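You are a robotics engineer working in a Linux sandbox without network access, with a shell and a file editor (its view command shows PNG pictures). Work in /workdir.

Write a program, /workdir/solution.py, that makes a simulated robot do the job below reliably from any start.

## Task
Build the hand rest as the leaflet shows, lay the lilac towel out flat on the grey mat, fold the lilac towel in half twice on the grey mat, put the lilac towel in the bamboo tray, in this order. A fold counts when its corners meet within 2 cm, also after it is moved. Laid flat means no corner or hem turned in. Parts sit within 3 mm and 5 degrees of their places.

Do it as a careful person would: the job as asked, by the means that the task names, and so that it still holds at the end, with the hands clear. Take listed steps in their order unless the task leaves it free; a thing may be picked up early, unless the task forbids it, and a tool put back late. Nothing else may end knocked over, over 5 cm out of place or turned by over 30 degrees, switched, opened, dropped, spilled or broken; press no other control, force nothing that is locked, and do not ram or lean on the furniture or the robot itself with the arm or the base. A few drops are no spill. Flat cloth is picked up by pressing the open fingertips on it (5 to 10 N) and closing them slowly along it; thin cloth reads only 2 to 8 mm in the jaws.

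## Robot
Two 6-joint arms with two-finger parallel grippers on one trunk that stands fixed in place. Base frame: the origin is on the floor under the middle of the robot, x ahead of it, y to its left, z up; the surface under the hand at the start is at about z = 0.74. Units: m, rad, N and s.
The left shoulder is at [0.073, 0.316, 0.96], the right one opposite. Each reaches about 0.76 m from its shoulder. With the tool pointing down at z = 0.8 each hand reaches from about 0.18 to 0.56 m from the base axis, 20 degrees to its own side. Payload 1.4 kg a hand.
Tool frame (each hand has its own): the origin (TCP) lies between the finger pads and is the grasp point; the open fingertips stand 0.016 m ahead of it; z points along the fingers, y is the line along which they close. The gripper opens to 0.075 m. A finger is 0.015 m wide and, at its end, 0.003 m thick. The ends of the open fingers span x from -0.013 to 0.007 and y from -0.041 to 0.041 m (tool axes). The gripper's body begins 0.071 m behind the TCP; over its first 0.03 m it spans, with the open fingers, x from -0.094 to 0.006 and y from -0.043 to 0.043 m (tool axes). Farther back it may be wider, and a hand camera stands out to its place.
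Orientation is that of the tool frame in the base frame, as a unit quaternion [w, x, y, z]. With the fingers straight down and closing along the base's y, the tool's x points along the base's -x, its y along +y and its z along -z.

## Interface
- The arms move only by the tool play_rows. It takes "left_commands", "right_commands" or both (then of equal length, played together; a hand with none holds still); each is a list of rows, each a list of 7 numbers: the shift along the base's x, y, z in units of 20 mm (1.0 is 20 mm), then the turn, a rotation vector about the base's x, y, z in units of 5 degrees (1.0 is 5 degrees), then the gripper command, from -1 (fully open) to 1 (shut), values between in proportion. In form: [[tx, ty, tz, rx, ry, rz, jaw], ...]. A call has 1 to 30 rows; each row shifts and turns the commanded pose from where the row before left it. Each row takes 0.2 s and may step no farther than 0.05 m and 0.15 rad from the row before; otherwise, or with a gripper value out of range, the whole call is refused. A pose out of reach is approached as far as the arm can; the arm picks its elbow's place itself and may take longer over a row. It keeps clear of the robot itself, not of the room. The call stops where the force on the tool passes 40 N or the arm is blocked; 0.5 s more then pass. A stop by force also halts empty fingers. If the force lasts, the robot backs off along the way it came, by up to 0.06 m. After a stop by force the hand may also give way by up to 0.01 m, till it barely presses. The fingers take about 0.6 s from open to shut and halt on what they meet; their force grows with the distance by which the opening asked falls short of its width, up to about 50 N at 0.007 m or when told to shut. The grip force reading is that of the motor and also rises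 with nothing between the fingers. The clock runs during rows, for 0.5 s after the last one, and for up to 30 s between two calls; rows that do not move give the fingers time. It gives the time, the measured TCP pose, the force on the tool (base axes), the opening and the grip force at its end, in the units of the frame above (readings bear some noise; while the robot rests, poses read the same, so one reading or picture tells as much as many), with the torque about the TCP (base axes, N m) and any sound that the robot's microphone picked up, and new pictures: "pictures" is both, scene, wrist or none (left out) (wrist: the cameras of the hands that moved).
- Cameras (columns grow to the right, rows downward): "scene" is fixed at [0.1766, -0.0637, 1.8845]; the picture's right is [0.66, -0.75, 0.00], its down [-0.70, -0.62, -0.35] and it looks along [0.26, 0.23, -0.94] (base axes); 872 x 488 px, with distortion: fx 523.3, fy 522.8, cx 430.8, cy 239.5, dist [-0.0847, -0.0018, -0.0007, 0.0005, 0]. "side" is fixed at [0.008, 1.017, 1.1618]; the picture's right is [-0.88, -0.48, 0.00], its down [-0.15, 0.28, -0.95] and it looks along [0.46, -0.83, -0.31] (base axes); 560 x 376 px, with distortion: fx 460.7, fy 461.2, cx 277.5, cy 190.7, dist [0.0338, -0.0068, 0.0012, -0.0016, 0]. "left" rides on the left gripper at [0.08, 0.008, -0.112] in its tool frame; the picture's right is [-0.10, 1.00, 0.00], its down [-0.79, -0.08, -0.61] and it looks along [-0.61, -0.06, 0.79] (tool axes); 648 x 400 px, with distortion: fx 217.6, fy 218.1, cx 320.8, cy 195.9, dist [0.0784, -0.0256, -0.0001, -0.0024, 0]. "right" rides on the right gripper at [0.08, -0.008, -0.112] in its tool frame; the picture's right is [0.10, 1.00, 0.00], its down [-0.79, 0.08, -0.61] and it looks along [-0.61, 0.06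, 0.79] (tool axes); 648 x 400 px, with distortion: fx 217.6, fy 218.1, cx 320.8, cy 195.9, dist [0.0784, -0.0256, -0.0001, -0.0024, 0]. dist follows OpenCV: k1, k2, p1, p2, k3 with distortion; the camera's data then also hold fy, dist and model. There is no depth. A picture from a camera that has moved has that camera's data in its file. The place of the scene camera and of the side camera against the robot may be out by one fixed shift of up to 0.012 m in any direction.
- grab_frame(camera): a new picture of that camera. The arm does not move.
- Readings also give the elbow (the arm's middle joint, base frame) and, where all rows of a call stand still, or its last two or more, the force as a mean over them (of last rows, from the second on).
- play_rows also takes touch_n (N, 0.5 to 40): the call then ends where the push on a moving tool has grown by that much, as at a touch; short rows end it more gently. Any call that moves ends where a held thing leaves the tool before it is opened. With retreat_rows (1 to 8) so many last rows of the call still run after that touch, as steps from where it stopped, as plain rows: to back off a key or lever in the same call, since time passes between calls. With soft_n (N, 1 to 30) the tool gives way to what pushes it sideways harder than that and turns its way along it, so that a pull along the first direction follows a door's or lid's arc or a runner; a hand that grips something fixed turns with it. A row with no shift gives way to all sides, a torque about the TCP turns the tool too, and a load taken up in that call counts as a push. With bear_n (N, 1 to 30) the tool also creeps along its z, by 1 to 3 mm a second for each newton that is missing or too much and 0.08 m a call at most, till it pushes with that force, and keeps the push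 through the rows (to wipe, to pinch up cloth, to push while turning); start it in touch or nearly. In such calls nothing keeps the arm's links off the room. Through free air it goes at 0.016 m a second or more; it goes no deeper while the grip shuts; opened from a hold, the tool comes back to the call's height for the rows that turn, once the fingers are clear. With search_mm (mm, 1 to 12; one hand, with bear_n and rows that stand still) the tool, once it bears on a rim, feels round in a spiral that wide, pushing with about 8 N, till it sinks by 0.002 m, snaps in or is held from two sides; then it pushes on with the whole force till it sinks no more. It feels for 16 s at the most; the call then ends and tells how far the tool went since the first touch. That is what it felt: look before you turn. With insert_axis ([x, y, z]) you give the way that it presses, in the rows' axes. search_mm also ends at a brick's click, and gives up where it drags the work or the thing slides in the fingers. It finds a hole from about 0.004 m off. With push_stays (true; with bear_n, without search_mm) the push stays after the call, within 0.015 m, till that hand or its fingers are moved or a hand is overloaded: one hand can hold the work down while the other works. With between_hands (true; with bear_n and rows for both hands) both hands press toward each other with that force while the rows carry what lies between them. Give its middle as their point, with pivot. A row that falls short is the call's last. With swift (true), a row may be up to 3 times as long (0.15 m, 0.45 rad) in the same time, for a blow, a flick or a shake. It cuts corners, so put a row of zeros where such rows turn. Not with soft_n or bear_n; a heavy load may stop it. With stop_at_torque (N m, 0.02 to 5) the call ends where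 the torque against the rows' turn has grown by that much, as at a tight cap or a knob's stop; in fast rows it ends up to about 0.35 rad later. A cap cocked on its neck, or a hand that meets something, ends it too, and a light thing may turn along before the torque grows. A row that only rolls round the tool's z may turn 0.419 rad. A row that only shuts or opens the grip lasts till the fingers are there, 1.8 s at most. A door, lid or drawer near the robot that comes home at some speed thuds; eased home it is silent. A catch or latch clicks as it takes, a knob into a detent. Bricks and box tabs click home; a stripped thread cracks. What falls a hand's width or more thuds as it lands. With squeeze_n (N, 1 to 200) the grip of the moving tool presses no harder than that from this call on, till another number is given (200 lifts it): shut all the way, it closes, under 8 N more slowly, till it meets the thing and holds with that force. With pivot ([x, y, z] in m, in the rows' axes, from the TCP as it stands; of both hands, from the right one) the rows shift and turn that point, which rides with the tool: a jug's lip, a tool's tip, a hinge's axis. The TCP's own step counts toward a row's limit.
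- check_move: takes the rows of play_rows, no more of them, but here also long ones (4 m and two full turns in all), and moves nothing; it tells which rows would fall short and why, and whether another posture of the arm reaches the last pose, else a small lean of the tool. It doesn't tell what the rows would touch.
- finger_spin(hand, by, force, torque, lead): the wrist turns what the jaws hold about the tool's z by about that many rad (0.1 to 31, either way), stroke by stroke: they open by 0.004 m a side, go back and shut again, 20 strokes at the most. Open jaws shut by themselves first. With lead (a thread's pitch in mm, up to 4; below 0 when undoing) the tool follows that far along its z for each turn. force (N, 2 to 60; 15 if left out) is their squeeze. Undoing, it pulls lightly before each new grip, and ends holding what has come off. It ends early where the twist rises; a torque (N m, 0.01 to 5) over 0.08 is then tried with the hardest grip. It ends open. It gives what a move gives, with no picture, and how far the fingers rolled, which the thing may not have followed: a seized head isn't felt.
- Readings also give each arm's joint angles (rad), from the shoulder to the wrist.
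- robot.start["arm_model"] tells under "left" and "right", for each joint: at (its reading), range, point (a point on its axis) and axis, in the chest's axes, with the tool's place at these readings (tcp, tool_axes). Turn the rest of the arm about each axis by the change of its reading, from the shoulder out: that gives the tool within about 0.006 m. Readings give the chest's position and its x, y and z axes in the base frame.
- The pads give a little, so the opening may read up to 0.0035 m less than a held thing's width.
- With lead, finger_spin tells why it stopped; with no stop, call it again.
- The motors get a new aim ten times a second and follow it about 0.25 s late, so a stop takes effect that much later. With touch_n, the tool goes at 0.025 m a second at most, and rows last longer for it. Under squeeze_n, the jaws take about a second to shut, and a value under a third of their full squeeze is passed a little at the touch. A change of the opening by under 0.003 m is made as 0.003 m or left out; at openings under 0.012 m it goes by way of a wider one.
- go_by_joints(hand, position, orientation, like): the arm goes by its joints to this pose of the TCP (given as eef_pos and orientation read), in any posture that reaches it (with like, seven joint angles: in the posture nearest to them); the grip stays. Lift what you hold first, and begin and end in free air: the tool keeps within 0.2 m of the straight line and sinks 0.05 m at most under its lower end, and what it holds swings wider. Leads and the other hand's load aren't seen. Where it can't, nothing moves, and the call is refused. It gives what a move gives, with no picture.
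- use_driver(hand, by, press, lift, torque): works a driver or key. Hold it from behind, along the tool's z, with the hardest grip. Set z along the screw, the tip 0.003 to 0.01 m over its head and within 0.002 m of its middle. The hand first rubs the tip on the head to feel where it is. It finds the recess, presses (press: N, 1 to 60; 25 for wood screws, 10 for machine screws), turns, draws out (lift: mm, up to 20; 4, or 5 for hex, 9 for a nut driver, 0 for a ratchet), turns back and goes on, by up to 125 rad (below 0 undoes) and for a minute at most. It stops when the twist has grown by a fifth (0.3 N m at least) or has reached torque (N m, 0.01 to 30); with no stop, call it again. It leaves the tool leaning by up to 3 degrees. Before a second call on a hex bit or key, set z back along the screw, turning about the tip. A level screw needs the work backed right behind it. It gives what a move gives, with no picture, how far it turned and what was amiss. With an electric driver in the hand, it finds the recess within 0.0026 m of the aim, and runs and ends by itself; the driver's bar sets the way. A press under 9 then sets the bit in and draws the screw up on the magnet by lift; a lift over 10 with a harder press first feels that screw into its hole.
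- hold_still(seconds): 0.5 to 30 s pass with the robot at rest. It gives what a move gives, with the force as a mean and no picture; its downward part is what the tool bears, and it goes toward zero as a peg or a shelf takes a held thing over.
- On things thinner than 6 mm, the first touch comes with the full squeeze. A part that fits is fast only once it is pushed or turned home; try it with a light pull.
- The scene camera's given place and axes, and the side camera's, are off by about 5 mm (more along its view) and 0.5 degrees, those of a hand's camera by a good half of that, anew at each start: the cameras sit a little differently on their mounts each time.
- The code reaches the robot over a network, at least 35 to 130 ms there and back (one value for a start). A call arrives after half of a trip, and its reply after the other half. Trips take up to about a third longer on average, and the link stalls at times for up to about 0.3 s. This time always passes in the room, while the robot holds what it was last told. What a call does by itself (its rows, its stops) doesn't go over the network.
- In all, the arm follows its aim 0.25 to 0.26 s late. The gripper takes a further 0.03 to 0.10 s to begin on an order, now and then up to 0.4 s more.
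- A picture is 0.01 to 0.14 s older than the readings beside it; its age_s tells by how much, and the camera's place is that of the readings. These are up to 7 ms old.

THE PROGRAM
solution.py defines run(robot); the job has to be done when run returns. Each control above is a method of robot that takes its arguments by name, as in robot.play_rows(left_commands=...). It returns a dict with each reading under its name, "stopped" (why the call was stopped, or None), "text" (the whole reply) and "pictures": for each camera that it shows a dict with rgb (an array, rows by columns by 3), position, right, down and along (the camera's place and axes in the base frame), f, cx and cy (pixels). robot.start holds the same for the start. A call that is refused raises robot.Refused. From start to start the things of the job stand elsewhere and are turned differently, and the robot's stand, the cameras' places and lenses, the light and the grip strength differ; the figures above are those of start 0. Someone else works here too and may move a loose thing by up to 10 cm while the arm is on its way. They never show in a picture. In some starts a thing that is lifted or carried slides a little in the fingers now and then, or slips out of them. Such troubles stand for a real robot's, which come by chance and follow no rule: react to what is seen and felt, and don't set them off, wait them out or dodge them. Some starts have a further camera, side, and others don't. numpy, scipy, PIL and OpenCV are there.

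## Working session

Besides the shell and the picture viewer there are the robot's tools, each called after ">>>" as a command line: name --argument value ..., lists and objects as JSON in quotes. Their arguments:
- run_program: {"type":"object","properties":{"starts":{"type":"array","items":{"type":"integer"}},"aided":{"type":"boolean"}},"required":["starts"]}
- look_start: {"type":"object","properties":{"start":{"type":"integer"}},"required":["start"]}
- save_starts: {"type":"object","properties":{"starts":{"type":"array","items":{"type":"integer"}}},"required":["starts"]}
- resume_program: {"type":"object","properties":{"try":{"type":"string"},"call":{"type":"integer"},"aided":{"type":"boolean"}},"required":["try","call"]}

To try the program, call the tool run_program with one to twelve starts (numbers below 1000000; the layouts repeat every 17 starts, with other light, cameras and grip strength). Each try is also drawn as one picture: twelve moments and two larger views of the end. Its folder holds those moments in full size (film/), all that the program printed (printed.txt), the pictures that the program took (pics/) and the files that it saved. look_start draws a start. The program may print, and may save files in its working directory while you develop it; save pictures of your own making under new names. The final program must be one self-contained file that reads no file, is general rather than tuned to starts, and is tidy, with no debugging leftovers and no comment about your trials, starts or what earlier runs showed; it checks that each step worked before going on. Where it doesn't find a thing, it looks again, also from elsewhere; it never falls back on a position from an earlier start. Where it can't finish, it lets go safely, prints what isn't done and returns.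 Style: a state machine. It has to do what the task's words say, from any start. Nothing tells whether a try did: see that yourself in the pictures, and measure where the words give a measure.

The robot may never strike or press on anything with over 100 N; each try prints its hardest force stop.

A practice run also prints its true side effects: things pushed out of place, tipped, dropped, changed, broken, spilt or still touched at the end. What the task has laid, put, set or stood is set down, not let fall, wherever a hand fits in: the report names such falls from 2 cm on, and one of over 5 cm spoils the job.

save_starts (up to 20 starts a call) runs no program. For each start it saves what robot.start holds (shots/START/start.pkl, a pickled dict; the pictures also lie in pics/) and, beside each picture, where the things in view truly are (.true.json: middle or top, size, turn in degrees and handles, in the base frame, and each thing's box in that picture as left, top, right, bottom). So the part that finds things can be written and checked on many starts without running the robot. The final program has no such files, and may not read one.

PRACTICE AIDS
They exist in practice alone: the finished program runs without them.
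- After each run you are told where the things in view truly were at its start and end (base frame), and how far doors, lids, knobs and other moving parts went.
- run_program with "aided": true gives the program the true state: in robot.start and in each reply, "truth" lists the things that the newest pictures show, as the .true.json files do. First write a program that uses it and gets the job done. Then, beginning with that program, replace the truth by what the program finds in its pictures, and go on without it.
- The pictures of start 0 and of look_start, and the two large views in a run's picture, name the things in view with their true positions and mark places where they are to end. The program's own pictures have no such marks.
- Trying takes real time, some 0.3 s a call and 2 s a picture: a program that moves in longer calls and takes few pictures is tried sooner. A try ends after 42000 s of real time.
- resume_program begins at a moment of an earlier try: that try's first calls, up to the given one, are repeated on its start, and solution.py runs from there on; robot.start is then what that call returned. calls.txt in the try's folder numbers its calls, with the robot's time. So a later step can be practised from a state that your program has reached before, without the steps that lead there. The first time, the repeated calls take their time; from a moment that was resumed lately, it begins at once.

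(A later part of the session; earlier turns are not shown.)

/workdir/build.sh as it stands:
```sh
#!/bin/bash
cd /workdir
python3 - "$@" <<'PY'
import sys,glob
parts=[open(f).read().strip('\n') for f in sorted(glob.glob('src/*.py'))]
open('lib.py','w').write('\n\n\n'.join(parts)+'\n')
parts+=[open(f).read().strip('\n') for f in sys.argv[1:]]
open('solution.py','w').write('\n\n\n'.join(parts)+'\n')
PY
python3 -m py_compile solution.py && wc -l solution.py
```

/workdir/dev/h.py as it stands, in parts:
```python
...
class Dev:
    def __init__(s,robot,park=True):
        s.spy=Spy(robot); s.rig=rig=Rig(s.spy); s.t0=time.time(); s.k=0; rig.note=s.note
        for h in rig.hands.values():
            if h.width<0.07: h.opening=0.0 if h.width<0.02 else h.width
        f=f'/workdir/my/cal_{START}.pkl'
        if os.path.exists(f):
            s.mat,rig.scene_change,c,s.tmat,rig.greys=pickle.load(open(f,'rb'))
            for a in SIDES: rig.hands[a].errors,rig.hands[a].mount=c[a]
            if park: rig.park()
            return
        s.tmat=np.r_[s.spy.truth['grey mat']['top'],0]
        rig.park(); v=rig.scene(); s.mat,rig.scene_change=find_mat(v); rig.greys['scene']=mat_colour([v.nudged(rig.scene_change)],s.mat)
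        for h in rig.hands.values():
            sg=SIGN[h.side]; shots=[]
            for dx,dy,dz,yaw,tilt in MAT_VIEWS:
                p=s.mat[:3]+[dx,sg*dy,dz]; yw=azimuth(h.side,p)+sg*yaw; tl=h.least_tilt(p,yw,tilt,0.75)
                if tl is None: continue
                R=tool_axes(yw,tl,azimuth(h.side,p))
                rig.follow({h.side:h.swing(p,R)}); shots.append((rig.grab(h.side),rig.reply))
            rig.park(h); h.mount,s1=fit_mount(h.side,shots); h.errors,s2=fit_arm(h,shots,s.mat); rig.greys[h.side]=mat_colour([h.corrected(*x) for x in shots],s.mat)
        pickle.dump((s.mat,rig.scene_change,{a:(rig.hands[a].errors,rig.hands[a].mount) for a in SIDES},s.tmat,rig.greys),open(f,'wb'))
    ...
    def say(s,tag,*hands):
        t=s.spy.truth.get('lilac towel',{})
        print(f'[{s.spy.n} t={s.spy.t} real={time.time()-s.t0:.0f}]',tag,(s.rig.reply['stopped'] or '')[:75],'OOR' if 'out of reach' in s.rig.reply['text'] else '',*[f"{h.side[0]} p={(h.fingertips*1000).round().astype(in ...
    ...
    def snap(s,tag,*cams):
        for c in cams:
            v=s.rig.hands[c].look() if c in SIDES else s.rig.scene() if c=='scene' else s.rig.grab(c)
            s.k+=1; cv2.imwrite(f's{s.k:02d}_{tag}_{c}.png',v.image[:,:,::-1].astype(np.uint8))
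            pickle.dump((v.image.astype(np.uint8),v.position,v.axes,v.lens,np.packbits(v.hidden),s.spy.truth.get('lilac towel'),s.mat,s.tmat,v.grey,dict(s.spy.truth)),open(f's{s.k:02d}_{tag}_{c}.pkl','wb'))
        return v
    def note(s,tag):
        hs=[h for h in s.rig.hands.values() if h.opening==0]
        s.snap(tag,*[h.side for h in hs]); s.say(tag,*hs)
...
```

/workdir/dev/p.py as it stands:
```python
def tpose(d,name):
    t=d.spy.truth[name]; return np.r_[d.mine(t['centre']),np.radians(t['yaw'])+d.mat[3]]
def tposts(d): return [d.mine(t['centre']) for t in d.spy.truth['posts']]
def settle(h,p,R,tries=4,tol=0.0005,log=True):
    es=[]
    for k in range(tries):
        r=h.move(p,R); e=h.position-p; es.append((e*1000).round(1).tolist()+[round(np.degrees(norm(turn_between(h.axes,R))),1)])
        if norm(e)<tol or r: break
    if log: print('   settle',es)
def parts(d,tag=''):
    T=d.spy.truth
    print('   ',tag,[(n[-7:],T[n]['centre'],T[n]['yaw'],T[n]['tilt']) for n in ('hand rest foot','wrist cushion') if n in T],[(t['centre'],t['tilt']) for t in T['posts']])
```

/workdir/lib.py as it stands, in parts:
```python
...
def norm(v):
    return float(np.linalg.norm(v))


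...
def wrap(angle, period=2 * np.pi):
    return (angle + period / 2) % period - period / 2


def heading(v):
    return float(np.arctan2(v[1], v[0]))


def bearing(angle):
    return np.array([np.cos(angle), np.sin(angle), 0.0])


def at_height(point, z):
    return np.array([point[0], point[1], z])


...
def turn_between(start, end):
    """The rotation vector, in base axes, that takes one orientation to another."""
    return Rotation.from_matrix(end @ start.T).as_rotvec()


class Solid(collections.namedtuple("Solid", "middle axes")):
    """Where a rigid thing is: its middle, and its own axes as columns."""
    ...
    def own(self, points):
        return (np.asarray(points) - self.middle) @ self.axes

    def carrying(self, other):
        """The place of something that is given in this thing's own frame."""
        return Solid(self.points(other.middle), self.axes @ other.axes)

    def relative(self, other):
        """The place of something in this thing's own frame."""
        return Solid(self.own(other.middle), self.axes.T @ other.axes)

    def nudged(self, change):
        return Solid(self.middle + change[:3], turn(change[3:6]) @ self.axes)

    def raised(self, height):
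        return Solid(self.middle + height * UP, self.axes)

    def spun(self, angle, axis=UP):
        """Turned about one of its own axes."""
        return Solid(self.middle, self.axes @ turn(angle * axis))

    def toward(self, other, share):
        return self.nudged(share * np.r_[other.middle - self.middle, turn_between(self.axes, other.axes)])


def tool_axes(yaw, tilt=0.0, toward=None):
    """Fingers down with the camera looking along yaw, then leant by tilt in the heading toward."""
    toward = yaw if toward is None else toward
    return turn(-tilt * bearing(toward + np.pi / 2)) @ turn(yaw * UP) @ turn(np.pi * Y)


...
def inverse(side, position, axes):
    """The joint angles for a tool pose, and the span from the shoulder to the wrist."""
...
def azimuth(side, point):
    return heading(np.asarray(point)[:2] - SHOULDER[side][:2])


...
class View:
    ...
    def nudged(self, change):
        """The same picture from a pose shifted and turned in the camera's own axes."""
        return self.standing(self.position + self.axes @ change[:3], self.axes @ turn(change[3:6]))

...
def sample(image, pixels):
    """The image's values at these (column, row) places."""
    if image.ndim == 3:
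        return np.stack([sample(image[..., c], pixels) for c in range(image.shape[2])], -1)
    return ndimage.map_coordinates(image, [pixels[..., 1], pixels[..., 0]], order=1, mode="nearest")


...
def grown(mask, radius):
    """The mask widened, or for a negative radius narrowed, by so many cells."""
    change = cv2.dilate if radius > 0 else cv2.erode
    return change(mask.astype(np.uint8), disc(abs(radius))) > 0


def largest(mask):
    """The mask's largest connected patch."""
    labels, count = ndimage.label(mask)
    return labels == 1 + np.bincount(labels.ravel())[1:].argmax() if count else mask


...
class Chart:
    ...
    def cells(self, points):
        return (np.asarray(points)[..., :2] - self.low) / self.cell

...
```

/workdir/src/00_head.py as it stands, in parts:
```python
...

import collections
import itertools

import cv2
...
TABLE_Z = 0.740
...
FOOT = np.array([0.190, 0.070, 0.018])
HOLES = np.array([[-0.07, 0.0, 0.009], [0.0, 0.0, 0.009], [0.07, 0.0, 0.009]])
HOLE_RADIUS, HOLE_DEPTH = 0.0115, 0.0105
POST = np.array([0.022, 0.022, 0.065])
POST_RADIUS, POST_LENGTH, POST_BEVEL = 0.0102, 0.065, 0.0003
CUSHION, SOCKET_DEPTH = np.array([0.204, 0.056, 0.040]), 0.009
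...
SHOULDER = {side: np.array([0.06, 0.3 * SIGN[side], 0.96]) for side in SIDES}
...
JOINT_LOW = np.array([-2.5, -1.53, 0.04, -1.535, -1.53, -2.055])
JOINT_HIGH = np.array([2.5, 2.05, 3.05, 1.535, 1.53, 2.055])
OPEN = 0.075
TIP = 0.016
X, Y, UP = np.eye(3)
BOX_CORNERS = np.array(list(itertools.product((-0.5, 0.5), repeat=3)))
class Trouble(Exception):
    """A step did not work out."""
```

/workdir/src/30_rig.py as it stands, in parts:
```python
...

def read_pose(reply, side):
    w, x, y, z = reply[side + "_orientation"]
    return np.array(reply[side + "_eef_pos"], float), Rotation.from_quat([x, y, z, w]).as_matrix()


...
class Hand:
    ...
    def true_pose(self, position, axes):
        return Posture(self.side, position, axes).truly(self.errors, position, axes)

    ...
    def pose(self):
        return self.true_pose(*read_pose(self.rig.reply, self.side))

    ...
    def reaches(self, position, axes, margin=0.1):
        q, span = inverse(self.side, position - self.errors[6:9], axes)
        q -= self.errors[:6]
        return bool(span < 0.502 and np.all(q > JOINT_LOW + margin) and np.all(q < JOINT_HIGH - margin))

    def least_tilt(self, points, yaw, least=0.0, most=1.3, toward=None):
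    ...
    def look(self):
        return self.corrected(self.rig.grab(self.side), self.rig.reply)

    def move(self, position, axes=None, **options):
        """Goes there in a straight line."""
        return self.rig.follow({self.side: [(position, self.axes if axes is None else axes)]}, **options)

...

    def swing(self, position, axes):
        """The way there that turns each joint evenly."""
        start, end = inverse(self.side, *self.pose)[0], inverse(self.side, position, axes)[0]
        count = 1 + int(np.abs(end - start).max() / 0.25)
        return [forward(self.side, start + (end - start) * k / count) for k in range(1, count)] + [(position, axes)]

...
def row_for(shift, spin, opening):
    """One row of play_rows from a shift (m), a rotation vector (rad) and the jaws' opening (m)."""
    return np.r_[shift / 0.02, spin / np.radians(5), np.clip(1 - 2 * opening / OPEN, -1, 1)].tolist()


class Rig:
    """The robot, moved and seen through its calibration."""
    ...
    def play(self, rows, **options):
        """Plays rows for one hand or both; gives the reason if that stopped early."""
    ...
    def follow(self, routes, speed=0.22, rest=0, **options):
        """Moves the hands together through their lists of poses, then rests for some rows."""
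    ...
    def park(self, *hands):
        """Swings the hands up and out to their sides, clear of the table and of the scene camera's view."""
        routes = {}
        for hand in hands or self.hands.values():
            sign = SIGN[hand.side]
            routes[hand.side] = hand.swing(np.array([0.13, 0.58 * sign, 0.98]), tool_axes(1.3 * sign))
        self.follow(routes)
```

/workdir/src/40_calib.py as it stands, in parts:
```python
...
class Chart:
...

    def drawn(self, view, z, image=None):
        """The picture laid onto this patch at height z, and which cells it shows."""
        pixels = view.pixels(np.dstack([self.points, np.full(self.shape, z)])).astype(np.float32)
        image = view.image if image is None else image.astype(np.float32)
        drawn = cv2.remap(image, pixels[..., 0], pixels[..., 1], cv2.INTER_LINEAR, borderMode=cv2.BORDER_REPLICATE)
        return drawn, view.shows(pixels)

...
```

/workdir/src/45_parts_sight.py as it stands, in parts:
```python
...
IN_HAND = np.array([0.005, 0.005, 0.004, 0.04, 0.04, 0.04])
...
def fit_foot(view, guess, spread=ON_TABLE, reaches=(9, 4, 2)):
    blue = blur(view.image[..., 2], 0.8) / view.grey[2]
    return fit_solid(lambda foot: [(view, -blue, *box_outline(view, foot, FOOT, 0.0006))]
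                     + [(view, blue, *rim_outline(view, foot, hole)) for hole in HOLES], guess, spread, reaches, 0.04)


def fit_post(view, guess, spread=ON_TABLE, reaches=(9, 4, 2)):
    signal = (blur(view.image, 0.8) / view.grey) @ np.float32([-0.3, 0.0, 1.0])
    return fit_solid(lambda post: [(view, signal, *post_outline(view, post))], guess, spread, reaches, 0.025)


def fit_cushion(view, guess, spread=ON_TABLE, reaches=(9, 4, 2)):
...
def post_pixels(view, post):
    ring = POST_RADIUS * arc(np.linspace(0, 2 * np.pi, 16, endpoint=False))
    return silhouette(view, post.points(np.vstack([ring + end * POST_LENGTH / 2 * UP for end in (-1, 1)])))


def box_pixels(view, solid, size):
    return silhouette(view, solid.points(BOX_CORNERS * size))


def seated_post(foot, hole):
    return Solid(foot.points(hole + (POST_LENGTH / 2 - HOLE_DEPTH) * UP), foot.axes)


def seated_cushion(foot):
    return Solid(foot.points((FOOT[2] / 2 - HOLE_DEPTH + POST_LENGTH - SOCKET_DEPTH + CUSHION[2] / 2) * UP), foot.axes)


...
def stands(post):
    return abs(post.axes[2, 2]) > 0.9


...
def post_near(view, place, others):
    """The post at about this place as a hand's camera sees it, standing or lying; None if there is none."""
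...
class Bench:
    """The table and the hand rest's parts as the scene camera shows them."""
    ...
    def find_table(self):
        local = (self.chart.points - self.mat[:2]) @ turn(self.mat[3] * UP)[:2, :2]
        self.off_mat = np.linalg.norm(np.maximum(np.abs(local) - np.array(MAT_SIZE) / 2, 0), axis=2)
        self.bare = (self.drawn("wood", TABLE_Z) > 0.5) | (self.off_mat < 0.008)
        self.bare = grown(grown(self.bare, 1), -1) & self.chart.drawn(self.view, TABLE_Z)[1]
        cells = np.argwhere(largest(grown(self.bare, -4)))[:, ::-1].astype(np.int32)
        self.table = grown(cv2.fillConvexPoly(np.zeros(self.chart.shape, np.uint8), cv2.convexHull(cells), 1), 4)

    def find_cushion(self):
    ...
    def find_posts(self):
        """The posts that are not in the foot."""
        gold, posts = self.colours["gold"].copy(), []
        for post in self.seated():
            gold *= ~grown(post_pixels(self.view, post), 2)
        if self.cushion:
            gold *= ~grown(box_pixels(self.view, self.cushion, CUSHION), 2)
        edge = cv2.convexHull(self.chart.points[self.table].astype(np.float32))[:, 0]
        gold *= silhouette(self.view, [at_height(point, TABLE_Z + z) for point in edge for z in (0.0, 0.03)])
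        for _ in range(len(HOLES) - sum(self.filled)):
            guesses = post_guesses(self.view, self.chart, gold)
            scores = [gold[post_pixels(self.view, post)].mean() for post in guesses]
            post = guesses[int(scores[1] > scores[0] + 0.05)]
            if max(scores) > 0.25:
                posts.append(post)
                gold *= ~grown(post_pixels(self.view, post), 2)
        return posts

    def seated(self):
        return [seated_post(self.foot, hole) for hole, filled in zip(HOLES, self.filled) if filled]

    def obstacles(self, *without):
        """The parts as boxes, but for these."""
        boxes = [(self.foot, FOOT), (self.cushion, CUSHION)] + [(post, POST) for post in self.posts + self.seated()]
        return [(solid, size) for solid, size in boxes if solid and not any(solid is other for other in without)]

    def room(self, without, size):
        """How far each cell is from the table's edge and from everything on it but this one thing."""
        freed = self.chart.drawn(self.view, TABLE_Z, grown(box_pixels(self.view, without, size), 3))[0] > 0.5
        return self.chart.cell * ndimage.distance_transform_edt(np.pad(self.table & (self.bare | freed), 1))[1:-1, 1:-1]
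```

```bash
cd /workdir && python3 - <<'E'
p='/workdir/src/45_parts_sight.py'; s=open(p).read()
s=s.replace('''            scores = [gold[post_pixels(self.view, post)].mean() for post in guesses]
            post = guesses[int(scores[1] > scores[0] + 0.05)]
            if max(scores) > 0.25:''','''            masks = [post_pixels(self.view, post) for post in guesses]
            scores = [gold[mask].sum() / (mask.sum() + gold[grown(mask, 6) & ~mask].sum()) for mask in masks]
            post = guesses[int(scores[1] > scores[0] + 0.05)]
            if max(scores) > 0.25:''')
open(p,'w').write(s)

p='/workdir/src/30_rig.py'; s=open(p).read()
s=s.replace('''def read_pose(reply, side):''','''@functools.cache
def hand_shape(opening):
    """Points on the outside of the fingers, the gripper's body and the camera (tool frame)."""
    fingers = [[x, side * (opening / 2 + out * (0.003 + 0.022 * up)), TIP - 0.085 * up]
               for up in np.linspace(0, 1, 7) for x in np.linspace(-0.011 - 0.058 * up, 0.007, 2 + round(4 * up))
               for side in (-1, 1) for out in (0, 1)]
    body = itertools.product(np.linspace(-0.094, 0.006, 6), np.linspace(-0.065, 0.065, 7), [-0.071])
    camera = itertools.product((0.065, 0.098), (-0.02, 0.02), (-0.1, -0.125))
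    return np.vstack([fingers, list(body), list(camera)])


def read_pose(reply, side):''')
s=s.replace('''        q, span = inverse(self.side, position - self.errors[6:9], axes)
        q -= self.errors[:6]
        return bool(span < 0.502 and np.all(q > JOINT_LOW + margin) and np.all(q < JOINT_HIGH - margin))
''','''        """Whether the arm gets to this pose within its joints' ranges and clear of the robot's own stand."""
        position = position - self.errors[6:9]
        q, span = inverse(self.side, position, axes)
        q -= self.errors[:6]
        if span > 0.502 or np.any(q < JOINT_LOW + margin) or np.any(q > JOINT_HIGH - margin):
            return False
        points = position + hand_shape(0.05) @ axes.T
        in_stand = np.all(np.c_[points[:, 0], np.abs(points[:, 1]), points[:, 2]] < STAND, axis=1)
        return not in_stand.any() and np.linalg.norm((points - SHOULDER[self.side])[:, :2], axis=1).min() > 0.075
''')
s=s.replace("        return self.true_pose(*read_pose(self.rig.reply, self.side))","        return Solid(*self.true_pose(*read_pose(self.rig.reply, self.side)))")
s=s.replace('''    def swing(self, position, axes):''','''    def settle(self, position, axes, within=0.0008):
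        """Goes there and takes up what the soft joints leave over."""
        for _ in range(4):
            stopped = self.move(position, axes, speed=0.12, rest=1)
            if stopped or norm(self.position - position) < within:
                return stopped
        return None

    def travel(self, position, axes):
        """Goes there by way of a height at which the hand clears everything on the table."""
        route = []
        for point, there in ((self.position, self.axes), (position, axes)):
            high = at_height(point, max(point[2], TRAVEL_Z))
            while not self.reaches(high, there, 0.03) and norm((high - SHOULDER[self.side])[:2]) > 0.4:
                high = high - 0.01 * bearing(azimuth(self.side, high))
            route += self.swing(high, there, route[-1]) if route else [(high, there)]
        if self.rig.follow({self.side: route + [(position, axes)]}):
            raise Trouble("the %s hand was stopped on its way" % self.side)

    def swing(self, position, axes, start=None):''')
s=s.replace("start, end = inverse(self.side, *self.pose)[0], inverse","start, end = inverse(self.side, *(start or self.pose))[0], inverse")
open(p,'w').write(s)
p='/workdir/src/00_head.py'; s=open(p).read()
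s=s.replace("import collections\n","import collections\nimport functools\n").replace("OPEN = 0.075\n","STAND = np.array([0.158, 0.46, 0.80])\nTRAVEL_Z = 0.90\nOPEN = 0.075\n")
open(p,'w').write(s)
E
cat > src/55_transfer.py <<'E'
# ---------------------------------------------------------------------------------------------
# Moving rigid parts
# ---------------------------------------------------------------------------------------------

Grip = collections.namedtuple("Grip", "cost tool opening width")
Plan = collections.namedtuple("Plan", "thing grip goal lift")

LIFTS = (0.012, 0.035, 0.06, 0.09, 0.12)


def clearance(points, boxes):
    """The least distance from the points to any of the boxes."""
    return min([np.linalg.norm(np.maximum(np.abs(solid.own(points)) - size / 2, 0), axis=1).min()
                for solid, size in boxes], default=1.0)


def box_points(size):
    return np.array(list(itertools.product(*[np.linspace(-s / 2, s / 2, 2 + int(s / 0.02)) for s in size])))


def way_between(start, goal, lift):
    """A thing's places from over its start to over its goal, all at the height of the lift."""
    level = max(start.middle[2] + lift, goal.middle[2] + 0.015)
    steps = [start.toward(goal, share) for share in np.linspace(0, 1, 9)]
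    return [step.raised(level - step.middle[2]) for step in steps]


def plan_transfer(hand, size, choices, goals, boxes):
    """The cheapest way to take a thing by one of the (thing, grip) choices to one of the (cost, place) goals."""
    shape = box_points(size)

    def fits(tool, opening, margin):
        points = tool.points(hand_shape(opening))
        return points[:, 2].min() > TABLE_Z + 0.001 and clearance(points, boxes) > margin and hand.reaches(*tool)

    for margin in (0.01, 0.002):
        takes = [(thing, grip) for thing, grip in choices
                 if all(fits(thing.raised(h).carrying(grip.tool), grip.opening, margin) for h in (0.0, 0.05))]
        pairs = [(grip.cost + cost + 0.04 * norm(turn_between(thing.axes, goal.axes)), thing, grip, goal)
                 for thing, grip in takes for cost, goal in goals]
        for _, thing, grip, goal in sorted(pairs, key=lambda pair: pair[0]):
            if not all(fits(goal.raised(h).carrying(grip.tool), grip.width + 0.016, margin) for h in (0.0, 0.05)):
                continue
            for lift in LIFTS:
                way = way_between(thing, goal, lift)
                if all(fits(step.carrying(grip.tool), grip.width, 0.004) for step in way) and all(
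                        clearance(step.points(shape), boxes) > 0.012 for step in way[1:-1]):
                    return Plan(thing, grip, goal, lift)
    return None


class Load:
    """A part on its way in a hand; offset is where the tool is in the part's own frame."""

    def __init__(self, hand, plan, name):
        self.hand, self.plan, self.name, self.offset = hand, plan, name, plan.grip.tool

    @property
    def place(self):
        return self.hand.pose.carrying(self.offset.relative(Solid.level(0 * X)))

    def seen_at(self, place):
        self.offset = place.relative(self.hand.pose)

    def check(self):
        if abs(self.hand.width - self.plan.grip.width) > 0.007:
            raise Trouble("the %s is not in the hand" % self.name)

    def hover(self, height):
        """Stands the open hand over the part, and gives its camera's picture."""
        self.hand.opening = self.plan.grip.opening
        self.hand.travel(*self.plan.thing.raised(height).carrying(self.offset))
        return self.hand.look()

    def take(self, thing, height, squeeze):
        """Goes down round the part from just above it and closes the jaws."""
        hand, tool = self.hand, thing.carrying(self.offset)
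        hand.settle(*tool.raised(height))
        hand.move(*tool, touch_n=5)
        if hand.position[2] > tool.middle[2] + 0.004:
            raise Trouble("the fingers met something over the %s" % self.name)
        hand.grip(0.0, squeeze_n=squeeze)
        hand.rig.note("took")
        self.check()

    def go(self, places, **options):
        stopped = self.hand.rig.follow({self.hand.side: [place.carrying(self.offset) for place in places]}, **options)
        self.check()
        return stopped

    def carry(self, goal):
        """Lifts the part and takes it to over its goal."""
        way = way_between(self.plan.thing, goal, self.plan.lift)
        shift = at_height(self.place.middle - way[0].middle, 0.0)
        way = [step.nudged(np.r_[shift * share, 0, 0, 0]) for step, share in zip(way, np.linspace(1, 0, len(way)))]
        if self.go(way[:1], speed=0.1) or self.go(way[1:], speed=0.15):
            raise Trouble("the %s was stopped on its way" % self.name)

    def lower(self, goal, height):
        """Lowers the part from this height over its goal till it touches; gives how far above the goal that is."""
        self.hand.settle(*goal.raised(height).carrying(self.offset))
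        self.go([goal.raised(-0.008)], touch_n=4)
        return self.place.middle[2] - goal.middle[2]

    def press(self, force, **options):
        self.hand.rig.play({self.hand.side: [row_for(0 * X, 0 * X, 0.0)] * 8}, bear_n=force, insert_axis=[0, 0, -1],
                           **options)

    def release(self, room=0.016):
        hand = self.hand
        hand.grip(min(OPEN, hand.width + room), rows=4)
        hand.shift(0.05 * UP, speed=0.1)
E
cat > src/57_assembly.py <<'E'
# ---------------------------------------------------------------------------------------------
# Building the hand rest
# ---------------------------------------------------------------------------------------------

def tips_at(point, axes):
    """The tool with the lowest corner of its fingertips at the point's height, and their middle over the point."""
    ends = np.array([[-0.011, 0, TIP], [0.007, 0, TIP]]) @ axes.T
    return Solid(point - at_height(ends.mean(0), ends[:, 2].min()), axes)


def foot_grips():
    """One finger in the middle hole, and the other in an end hole or outside a long side."""
    floor = FOOT[2] / 2 - HOLE_DEPTH + 0.001
    for across, opening, width in ((X, 0.067, 0.053), (Y, 0.041, 0.027)):
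        for sign, half, tilt in itertools.product((1, -1), (0.0, np.pi), np.arange(0.0, 0.6, 0.05)):
            point = at_height(sign * across * (opening / 2 + 0.0015), floor)
            axes = tool_axes(heading(across) - np.pi / 2 + half, tilt)
            yield Grip(abs(tilt - 0.1) + 0.1 * across[1], tips_at(point, axes), opening, width)


def post_grip(tilt, below=0.012):
    return Grip(tilt, Solid((POST_LENGTH / 2 - below) * UP + 0.003 * -X, tool_axes(0.0, tilt)), 0.046, 0.021)


def cushion_grips():
    """Across the cushion, near enough to its end for the hand's camera to see that end."""
    for tilt in np.arange(0.0, 0.6, 0.05):
        yield Grip(tilt, tips_at(np.array([-0.02, 0.0, -0.015]), tool_axes(0.0, tilt)), OPEN, 0.053)


def foot_spots(hand, bench):
    """Places for the foot, with their costs: clear of the mat and the other parts, and in easy reach."""
    chart, room = bench.chart, bench.room(bench.foot, FOOT)
    middles, spots = chart.points[::5, ::5].reshape(-1, 2), []
    outward = middles - SHOULDER[hand.side][:2]
    for yaw in np.arange(0, np.pi, np.pi / 12):
        line = middles[:, None] + np.linspace(-0.07, 0.07, 9)[:, None] * bearing(yaw)[:2]
        free, off_mat = (sample(field, chart.cells(line)).min(1) - 0.04 for field in (room, bench.off_mat))
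        out = np.linalg.norm(line - SHOULDER[hand.side][:2], axis=2)
        cost = (6 * np.maximum(0, 0.11 - off_mat) + 20 * np.maximum(0, 0.035 - free)
                + 8 * np.maximum(0, out.max(1) - 0.44) + 8 * np.maximum(0, 0.26 - out.min(1))
                + 0.1 * np.abs(wrap(yaw - np.arctan2(outward[:, 1], outward[:, 0]), np.pi))
                + 0.3 * np.linalg.norm(middles - bench.foot.middle[:2], axis=1))
        best = np.argmin(np.where(free > 0.012, cost, np.inf))
        if free[best] > 0.012:
            spots += [(cost[best], Solid.level(at_height(middles[best], bench.foot.middle[2]), yaw + half))
                      for half in (0.0, np.pi)]
    return spots


def place_foot(hand, bench):
    """Sets the foot down where the hand rest can be built and will be out of the towel's way."""
    plan = plan_transfer(hand, FOOT, [(bench.foot, grip) for grip in foot_grips()], foot_spots(hand, bench),
                         bench.obstacles(bench.foot))
    if plan is None:
        raise Trouble("there is no way to move the foot")
    load = Load(hand, plan, "foot")
    foot, share = fit_foot(load.hover(0.035), plan.thing)
    hand.rig.log("foot", foot, share, plan)
    if share < 0.6:
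        raise Trouble("the foot is not where it was")
    load.take(foot, 0.016, 45)
    load.seen_at(foot)
    load.carry(plan.goal)
    hand.rig.note("carried")
    load.lower(plan.goal, 0.008)
    hand.grip(plan.grip.opening - 0.004, rows=4)
    hand.shift(0.05 * UP, speed=0.1)
    return plan.goal


def find_post_again(load, bench, post):
    """The post as the hand sees it from over the place where it was."""
    seen = post_near(load.hover(0.05), post.middle, [p for p in bench.posts + bench.seated() if p is not post])
    if seen is None or stands(seen) != stands(post) or norm(seen.middle - post.middle) > 0.012:
        raise Trouble("the post is not where it was")
    return seen


def fit_one_post(hand, bench, post):
    """Takes a standing post and pushes it home in an empty hole."""
    spins = np.arange(0, 2 * np.pi, np.pi / 10)
    radial = azimuth(hand.side, post.middle)
    choices = [(post.spun(radial + spin), post_grip(tilt)._replace(cost=tilt + 0.05 * abs(wrap(spin))))
               for spin in spins for tilt in np.arange(0.0, 0.65, 0.1)]
    empty = [hole for hole, filled in zip(HOLES, bench.filled) if not filled]
    hole = max(empty, key=lambda hole: norm(bench.foot.points(hole) - post.middle))
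    seat = Solid.level(seated_post(bench.foot, hole).middle, azimuth(hand.side, bench.foot.points(hole)))
    plan = plan_transfer(hand, POST, choices, [(0.1 * abs(wrap(spin)), seat.spun(spin)) for spin in spins],
                         bench.obstacles(post))
    if plan is None:
        raise Trouble("there is no way to take a post to the foot")
    load = Load(hand, plan, "post")
    seen = Solid(find_post_again(load, bench, post).middle, plan.thing.axes)
    hand.rig.log("post", seen, 0, plan)
    load.take(seen, 0.034, 35)
    load.seen_at(seen)
    load.carry(plan.goal.raised(HOLE_DEPTH))
    foot, seat = bench.foot, plan.goal
    for attempt in range(4):
        load.go([seat.raised(HOLE_DEPTH + 0.014)], speed=0.1, rest=1)
        view = hand.look()
        held, held_share = fit_post(view, load.place, IN_HAND)
        view.hidden = view.hidden | grown(post_pixels(view, held), 2)
        foot, share = fit_foot(view, foot)
        hand.rig.log("over", foot, share, load.place.relative(held), held_share)
        if min(share, held_share) < 0.45:
            raise Trouble("the post and its hole cannot be made out")
        load.seen_at(held)
        seat = Solid(seated_post(foot, hole).middle, seat.axes)
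        high = load.lower(seat, HOLE_DEPTH + 0.004)
        load.press(18 if high < HOLE_DEPTH - 0.003 else 6)
        hand.rig.log("pressed", high, load.place.middle - seat.middle)
        if load.place.middle[2] - seat.middle[2] < 0.004:
            return load.release()
    raise Trouble("the post would not go into its hole")


def fit_the_cushion(hand, bench):
    """Takes the cushion and pushes its sockets home over the posts."""
    choices = [(bench.cushion.spun(half).spun(roll, X).raised(0.03 * abs(roll)),
                grip._replace(cost=grip.cost + 1.5 * abs(roll)))
               for half in (0.0, np.pi) for roll in np.arange(-0.35, 0.36, 0.07) for grip in cushion_grips()]
    goals = [(0.0, seated_cushion(bench.foot).spun(half)) for half in (0.0, np.pi)]
    plan = plan_transfer(hand, CUSHION, choices, goals, bench.obstacles(bench.cushion))
    if plan is None:
        raise Trouble("there is no way to take the cushion to the posts")
    load = Load(hand, plan, "cushion")
    hand.opening = OPEN
    hand.travel(*plan.goal.raised(SOCKET_DEPTH + 0.004).carrying(load.offset))
    view = hand.look()
    foot, share = fit_foot(view, bench.foot)
    hand.rig.log("foot", foot, share, plan)
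    hand.rig.note("foot", hand)
    seat = seated_cushion(foot).carrying(seated_cushion(bench.foot).relative(plan.goal))
    cushion, share = fit_cushion(load.hover(0.045), bench.cushion)
    hand.rig.log("cushion", cushion, share)
    if share < 0.5:
        raise Trouble("the cushion is not where it was")
    load.take(cushion.carrying(bench.cushion.relative(plan.thing)), 0.04, 35)
    load.carry(seat.raised(SOCKET_DEPTH))
    for attempt in range(4):
        load.go([seat.raised(SOCKET_DEPTH + 0.008)], speed=0.1, rest=1)
        held, share = fit_cushion(hand.look(), load.place, IN_HAND * [1, 1, 0.5, 0.3, 0.3, 0.3])
        hand.rig.log("over", load.place.relative(held), share)
        hand.rig.note("over")
        load.seen_at(held)
        high = load.lower(seat, SOCKET_DEPTH + 0.005)
        load.press(15)
        hand.rig.log("pressed", high, load.place.middle - seat.middle)
        hand.rig.note("pressed")
        if load.place.middle[2] - seat.middle[2] < 0.004 or attempt == 1:
            return load.release()
E
python3 - <<'E'
p='/workdir/dev/h.py'; s=open(p).read()
s=s.replace("rig.note=s.note\n","rig.note=s.note; rig.log=s.log\n")
s=s.replace('''    def note(s,tag):
        hs=[h for h in s.rig.hands.values() if h.opening==0]''','''    def log(s,*a):
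        def f(x):
            if isinstance(x,Plan): return f'plan(from {f(x.thing)} to {f(x.goal)} lift {x.lift} cost {x.grip.cost:.2f} w {x.grip.width})'
            if isinstance(x,Solid): return f"<{' '.join('%.1f'%v for v in x.middle*1000)} | {' '.join('%.1f'%v for v in np.degrees(turn_between(np.eye(3),x.axes)))}>"
            if isinstance(x,np.ndarray): return str((x*1000).round(1))
            return f'{x:.4g}' if isinstance(x,float) else str(x)
        print(f'[{s.spy.n}]',*map(f,a))
    def note(s,tag,*more):
        hs=[h for h in s.rig.hands.values() if h.opening==0 or h in more]''')
open(p,'w').write(s)
E
cat > dev/a3.py <<'E'
def run(robot):
    d=Dev(robot); rig=d.rig; h=rig.left; placed_=False; note=rig.note
    def nt(tag,*m): note(tag,*m); parts(d)
    rig.note=nt
    for step in range(9):
        rig.park(); b=Bench(d.snap('b','scene'),d.mat); print('CALL',d.spy.n,b.filled,[stands(p) for p in b.posts]); parts(d)
        try:
            if not placed_: place_foot(h,b); placed_=True
            elif not all(b.filled):
                ps=[p for p in b.posts if stands(p)]
                if not ps: return
                fit_one_post(h,b,min(ps,key=lambda p:norm(p.middle-b.foot.middle)))
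            else:
                fit_the_cushion(h,b); rig.park(); d.snap('end','scene'); return
        except Trouble as e:
            print('TROUBLE',e); d.snap('trouble','left'); d.say('',h); h.grip(min(OPEN,h.width+0.02),rows=3); h.shift(0.06*UP)
E
./build.sh dev/h.py dev/p.py dev/a3.py; cd dev; cat > t_plan.py <<'E'
from vis import *
import time
S=pickle.load(open('/workdir/my/set.pkl','rb'))
class R: start={}
h=Rig(R).left
for k,s in S.items():
    b=Bench(s['scene'],s['mat']); t=time.time()
    sp=foot_spots(h,b); p=plan_transfer(h,FOOT,[(b.foot,g) for g in foot_grips()],sp,b.obstacles(b.foot))
    if p: print(k,f'{time.time()-t:.1f}s',(p.thing.middle*1000).round(),'->',(p.goal.middle*1000).round(),round(np.degrees(p.goal.yaw)),'lift',p.lift,'cost',round(p.grip.cost,2),p.grip.width,'spot cost',[round(c,2) for c,g in sp if g is p.goal],'gap',round(p.goal.points(BOX_CORNERS*FOOT)[:,1].min()-s['mat'][1]-0.19,3))
    else: print(k,None,len(sp))
E
python3 t_plan.py
```

```text
1624 solution.py
0 0.2s [498. 343. 749.] -> [319. 629. 749.] -30 lift 0.06 cost 0.0 0.053 spot cost [np.float64(0.34)] gap 0.262
1 0.1s [498. 267. 749.] -> [355. 555. 749.] 90 lift 0.09 cost 0.0 0.053 spot cost [np.float64(0.39)] gap 0.215
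2 0.1s [388. 238. 749.] -> [428. 374. 749.] 60 lift 0.012 cost 0.0 0.053 spot cost [np.float64(0.13)] gap 0.135
3 0.1s [642. 447. 749.] -> [438. 326. 749.] 0 lift 0.012 cost 0.4 0.053 spot cost [np.float64(0.96)] gap -0.01
5 0.1s [499. 216. 749.] -> [378. 464. 749.] -150 lift 0.09 cost 0.0 0.053 spot cost [np.float64(0.09)] gap 0.202
6 0.1s [564. 250. 749.] -> [337. 548. 749.] 75 lift 0.09 cost 0.0 0.053 spot cost [np.float64(0.32)] gap 0.209
8 0.2s [539. 170. 749.] -> [380. 529. 749.] 165 lift 0.09 cost 0.05 0.053 spot cost [np.float64(0.34)] gap 0.312
9 0.1s [352. 193. 749.] -> [378. 334. 749.] 15 lift 0.09 cost 0.0 0.053 spot cost [np.float64(0.18)] gap 0.102
10 0.1s [421. 194. 749.] -> [322. 480. 749.] 60 lift 0.09 cost 0.0 0.053 spot cost [np.float64(0.3)] gap 0.225
11 0.1s [557. 277. 749.] -> [425. 376. 749.] 0 lift 0.012 cost 0.0 0.053 spot cost [np.float64(0.1)] gap 0.155
15 0.1s [593. 374. 749.] -> [438. 311. 749.] 45 lift 0.012 cost 0.1 0.053 spot cost [np.float64(1.03)] gap -0.127
16 0.1s [540. 427. 749.] -> [348. 641. 749.] -150 lift 0.09 cost 0.0 0.053 spot cost [np.float64(0.82)] gap 0.202
```

```bash
cd /workdir && python3 - <<'E'
p='/workdir/src/45_parts_sight.py'; s=open(p).read()
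a=s.index('    def room(self')
s=s[:a]+'''    def room(self, *gone):
        """How far each cell is from the table's edge and from everything on it but these boxes."""
        free = self.bare.copy()
        for solid, size in gone:
            free |= self.chart.drawn(self.view, TABLE_Z, grown(box_pixels(self.view, solid, size), 3))[0] > 0.5
        free &= ~self.chart.covered([solid.points(BOX_CORNERS * size) for solid, size in self.obstacles(*dict(gone))])
        return self.chart.cell * ndimage.distance_transform_edt(np.pad(self.table & free, 1))[1:-1, 1:-1]
'''
s=s.replace("self.obstacles(*dict(gone))","self.obstacles(*[g[0] for g in gone])")
s=s.replace('''        free &= ~self.chart.covered([solid.points(BOX_CORNERS * size) for solid, size in self.obstacles(*[g[0] for g in gone])])
''','''        for solid, size in self.obstacles(*[solid for solid, _ in gone]):
            free &= ~self.chart.under(solid.points(BOX_CORNERS * size))
''')
s=s.replace('''        cells = np.argwhere(largest(grown(self.bare, -4)))[:, ::-1].astype(np.int32)
        self.table = grown(cv2.fillConvexPoly(np.zeros(self.chart.shape, np.uint8), cv2.convexHull(cells), 1), 4)
''','''        self.table = grown(self.chart.under(self.chart.points[largest(grown(self.bare, -4))]), 4)
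''')
open(p,'w').write(s)
p='/workdir/src/40_calib.py'; s=open(p).read()
s=s.replace('''    def drawn(self, view, z, image=None):''','''    def under(self, points):
        """The cells within the convex hull of the points."""
        hull = cv2.convexHull(self.cells(points).round().astype(np.int32))
        return cv2.fillConvexPoly(np.zeros(self.shape, np.uint8), hull, 1) > 0

    def drawn(self, view, z, image=None):''')
open(p,'w').write(s)
p='/workdir/src/57_assembly.py'; s=open(p).read()
a=s.index('def foot_spots'); b=s.index('def place_foot')
s=s[:a]+'''def spots_for(hand, bench, thing, size, room, off_mat):
    """The best place for a long part at each turn, with its cost: free, in easy reach and this far off the mat."""
    chart, shoulder = bench.chart, SHOULDER[hand.side][:2]
    middles, spots = chart.points[::5, ::5].reshape(-1, 2), []
    outward = middles - shoulder
    for yaw in np.arange(0, np.pi, np.pi / 12):
        line = middles[:, None] + np.linspace(-0.5, 0.5, 9)[:, None] * (size[0] - 0.7 * size[1]) * bearing(yaw)[:2]
        free, off = (sample(field, chart.cells(line)).min(1) - 0.55 * size[1] for field in (room, bench.off_mat))
        cost = (6 * np.maximum(0, off_mat - off) + 15 * np.maximum(0, 0.035 - free)
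                + 15 * np.maximum(0, np.linalg.norm(outward, axis=1) - 0.43)
                + 8 * np.maximum(0, 0.3 - line[..., 0].min(1))
                + 0.1 * np.abs(wrap(yaw - np.arctan2(outward[:, 1], outward[:, 0]), np.pi))
                + 0.3 * np.linalg.norm(middles - thing.middle[:2], axis=1) + 10 * (free < 0.012))
        place = at_height(middles[cost.argmin()], TABLE_Z + size[2] / 2)
        spots += [(cost.min(), Solid.level(place, yaw + half)) for half in (0.0, np.pi) if cost.min() < 10]
    return spots


def foot_spots(hand, bench, *gone):
    return spots_for(hand, bench, bench.foot, FOOT, bench.room((bench.foot, FOOT), *gone), 0.11)


def cushion_is_in_the_way(hand, bench):
    """Whether the foot would find a much better place if the cushion were gone."""
    now, then = (min([cost for cost, _ in foot_spots(hand, bench, *gone)], default=10.0)
                 for gone in ([], [(bench.cushion, CUSHION)]))
    return then < now - 0.3


'''+s[b:]
a=s.index('def fit_the_cushion')
s=s[:a]+'''def plan_cushion(hand, bench, goals):
    """The load of the cushion for one of the goals; a hand that must lean across it rolls it as it closes."""
    choices = [(bench.cushion.spun(half).spun(roll, X).raised(0.03 * abs(roll)),
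                grip._replace(cost=grip.cost + 1.5 * abs(roll)))
               for half in (0.0, np.pi) for roll in np.arange(-0.35, 0.36, 0.07) for grip in cushion_grips()]
    plan = plan_transfer(hand, CUSHION, choices, goals, bench.obstacles(bench.cushion))
    if plan is None:
        raise Trouble("there is no way to move the cushion")
    return Load(hand, plan, "cushion")


def take_cushion(load, bench):
    cushion, share = fit_cushion(load.hover(0.045), bench.cushion)
    load.hand.rig.log("cushion", cushion, share, load.plan)
    if share < 0.5:
        raise Trouble("the cushion is not where it was")
    load.take(cushion.carrying(bench.cushion.relative(load.plan.thing)), 0.04, 35)


def shelve_cushion(hand, bench):
    """Sets the cushion down on the mat for the time being."""
    room = np.where(bench.off_mat < 0.02, bench.room((bench.cushion, CUSHION)), 0.0)
    load = plan_cushion(hand, bench, spots_for(hand, bench, bench.cushion, CUSHION, room, -1.0))
    take_cushion(load, bench)
    load.carry(load.plan.goal)
    load.lower(load.plan.goal, 0.008)
    load.release()


def fit_the_cushion(hand, bench):
    """Takes the cushion and pushes its sockets home over the posts."""
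    load = plan_cushion(hand, bench, [(0.0, seated_cushion(bench.foot).spun(half)) for half in (0.0, np.pi)])
    hand.opening = OPEN
    hand.travel(*load.plan.goal.raised(SOCKET_DEPTH + 0.004).carrying(load.offset))
    foot, share = fit_foot(hand.look(), bench.foot)
    hand.rig.log("foot", foot, share)
    hand.rig.note("foot", hand)
    seat = seated_cushion(foot).carrying(seated_cushion(bench.foot).relative(load.plan.goal))
    take_cushion(load, bench)
'''+s[s.index('    load.carry(seat.raised(SOCKET_DEPTH))'):]
open(p,'w').write(s)
p='/workdir/dev/a3.py'; s=open(p).read()
s=s.replace("            if not placed_: place_foot","            if not placed_ and cushion_is_in_the_way(h,b): shelve_cushion(h,b)\n            elif not placed_: place_foot")
open(p,'w').write(s)
E
./build.sh dev/h.py dev/p.py dev/a3.py; cd dev; cat >> t_plan.py <<'E'
    sp=foot_spots(h,b,(b.cushion,CUSHION)); c,g=min(sp,key=lambda x:x[0]); print('      without cushion',cushion_is_in_the_way(h,b),round(c,2),(g.middle*1000).round())
    if cushion_is_in_the_way(h,b):
        room = np.where(b.off_mat < 0.02, b.room((b.cushion, CUSHION)), 0.0)
        p = plan_cushion(h, b, spots_for(h, b, b.cushion, CUSHION, room, -1.0)).plan; print('      shelve',(p.goal.middle*1000).round(),p.lift,p.grip.cost)
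E
python3 t_plan.py
```

```text
1659 solution.py
0 0.1s [498. 343. 749.] -> [364. 599. 749.] 15 lift 0.06 cost 0.0 0.053 spot cost [np.float64(0.24)] gap 0.252
      without cushion False 0.05 [439. 479. 749.]
1 0.1s [498. 267. 749.] -> [400. 555. 749.] 45 lift 0.09 cost 0.0 0.053 spot cost [np.float64(0.16)] gap 0.218
      without cushion False 0.09 [415. 540. 749.]
2 0.1s [388. 238. 749.] -> [458. 449. 749.] 75 lift 0.012 cost 0.0 0.053 spot cost [np.float64(0.18)] gap 0.209
      without cushion False 0.18 [458. 449. 749.]
3 0.1s [642. 447. 749.] -> [483. 326. 749.] 0 lift 0.012 cost 0.4 0.053 spot cost [np.float64(0.81)] gap -0.01
      without cushion True 0.38 [438. 506. 749.]
      shelve [468. 266. 760.] 0.012 8.326672684688674e-17
5 0.1s [499. 216. 749.] -> [393. 464. 749.] -150 lift 0.09 cost 0.0 0.053 spot cost [np.float64(0.09)] gap 0.202
      without cushion False 0.07 [453. 419. 749.]
6 0.1s [564. 250. 749.] -> [382. 563. 749.] -150 lift 0.09 cost 0.0 0.053 spot cost [np.float64(0.12)] gap 0.247
      without cushion False 0.12 [382. 563. 749.]
8 0.1s [539. 170. 749.] -> [410. 544. 749.] 180 lift 0.09 cost 0.05 0.053 spot cost [np.float64(0.18)] gap 0.35
      without cushion False 0.05 [485. 319. 749.]
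9 0.1s [352. 193. 749.] -> [378. 334. 749.] 15 lift 0.09 cost 0.0 0.053 spot cost [np.float64(0.09)] gap 0.102
      without cushion False 0.06 [453. 334. 749.]
10 0.1s [421. 194. 749.] -> [322. 480. 749.] 75 lift 0.09 cost 0.0 0.053 spot cost [np.float64(0.26)] gap 0.224
      without cushion False 0.04 [487. 315. 749.]
11 0.1s [557. 277. 749.] -> [485. 361. 749.] 15 lift 0.012 cost 0.0 0.053 spot cost [np.float64(0.04)] gap 0.117
      without cushion False 0.04 [485. 346. 749.]
15 0.1s [593. 374. 749.] -> [483. 311. 749.] 0 lift 0.012 cost 0.1 0.053 spot cost [np.float64(0.93)] gap -0.07
      without cushion True 0.41 [423. 521. 749.]
      shelve [453. 236. 760.] 0.09 8.326672684688674e-17
16 0.1s [540. 427. 749.] -> [348. 641. 749.] -150 lift 0.09 cost 0.0 0.053 spot cost [np.float64(0.54)] gap 0.202
      without cushion False 0.54 [348. 641. 749.]
```

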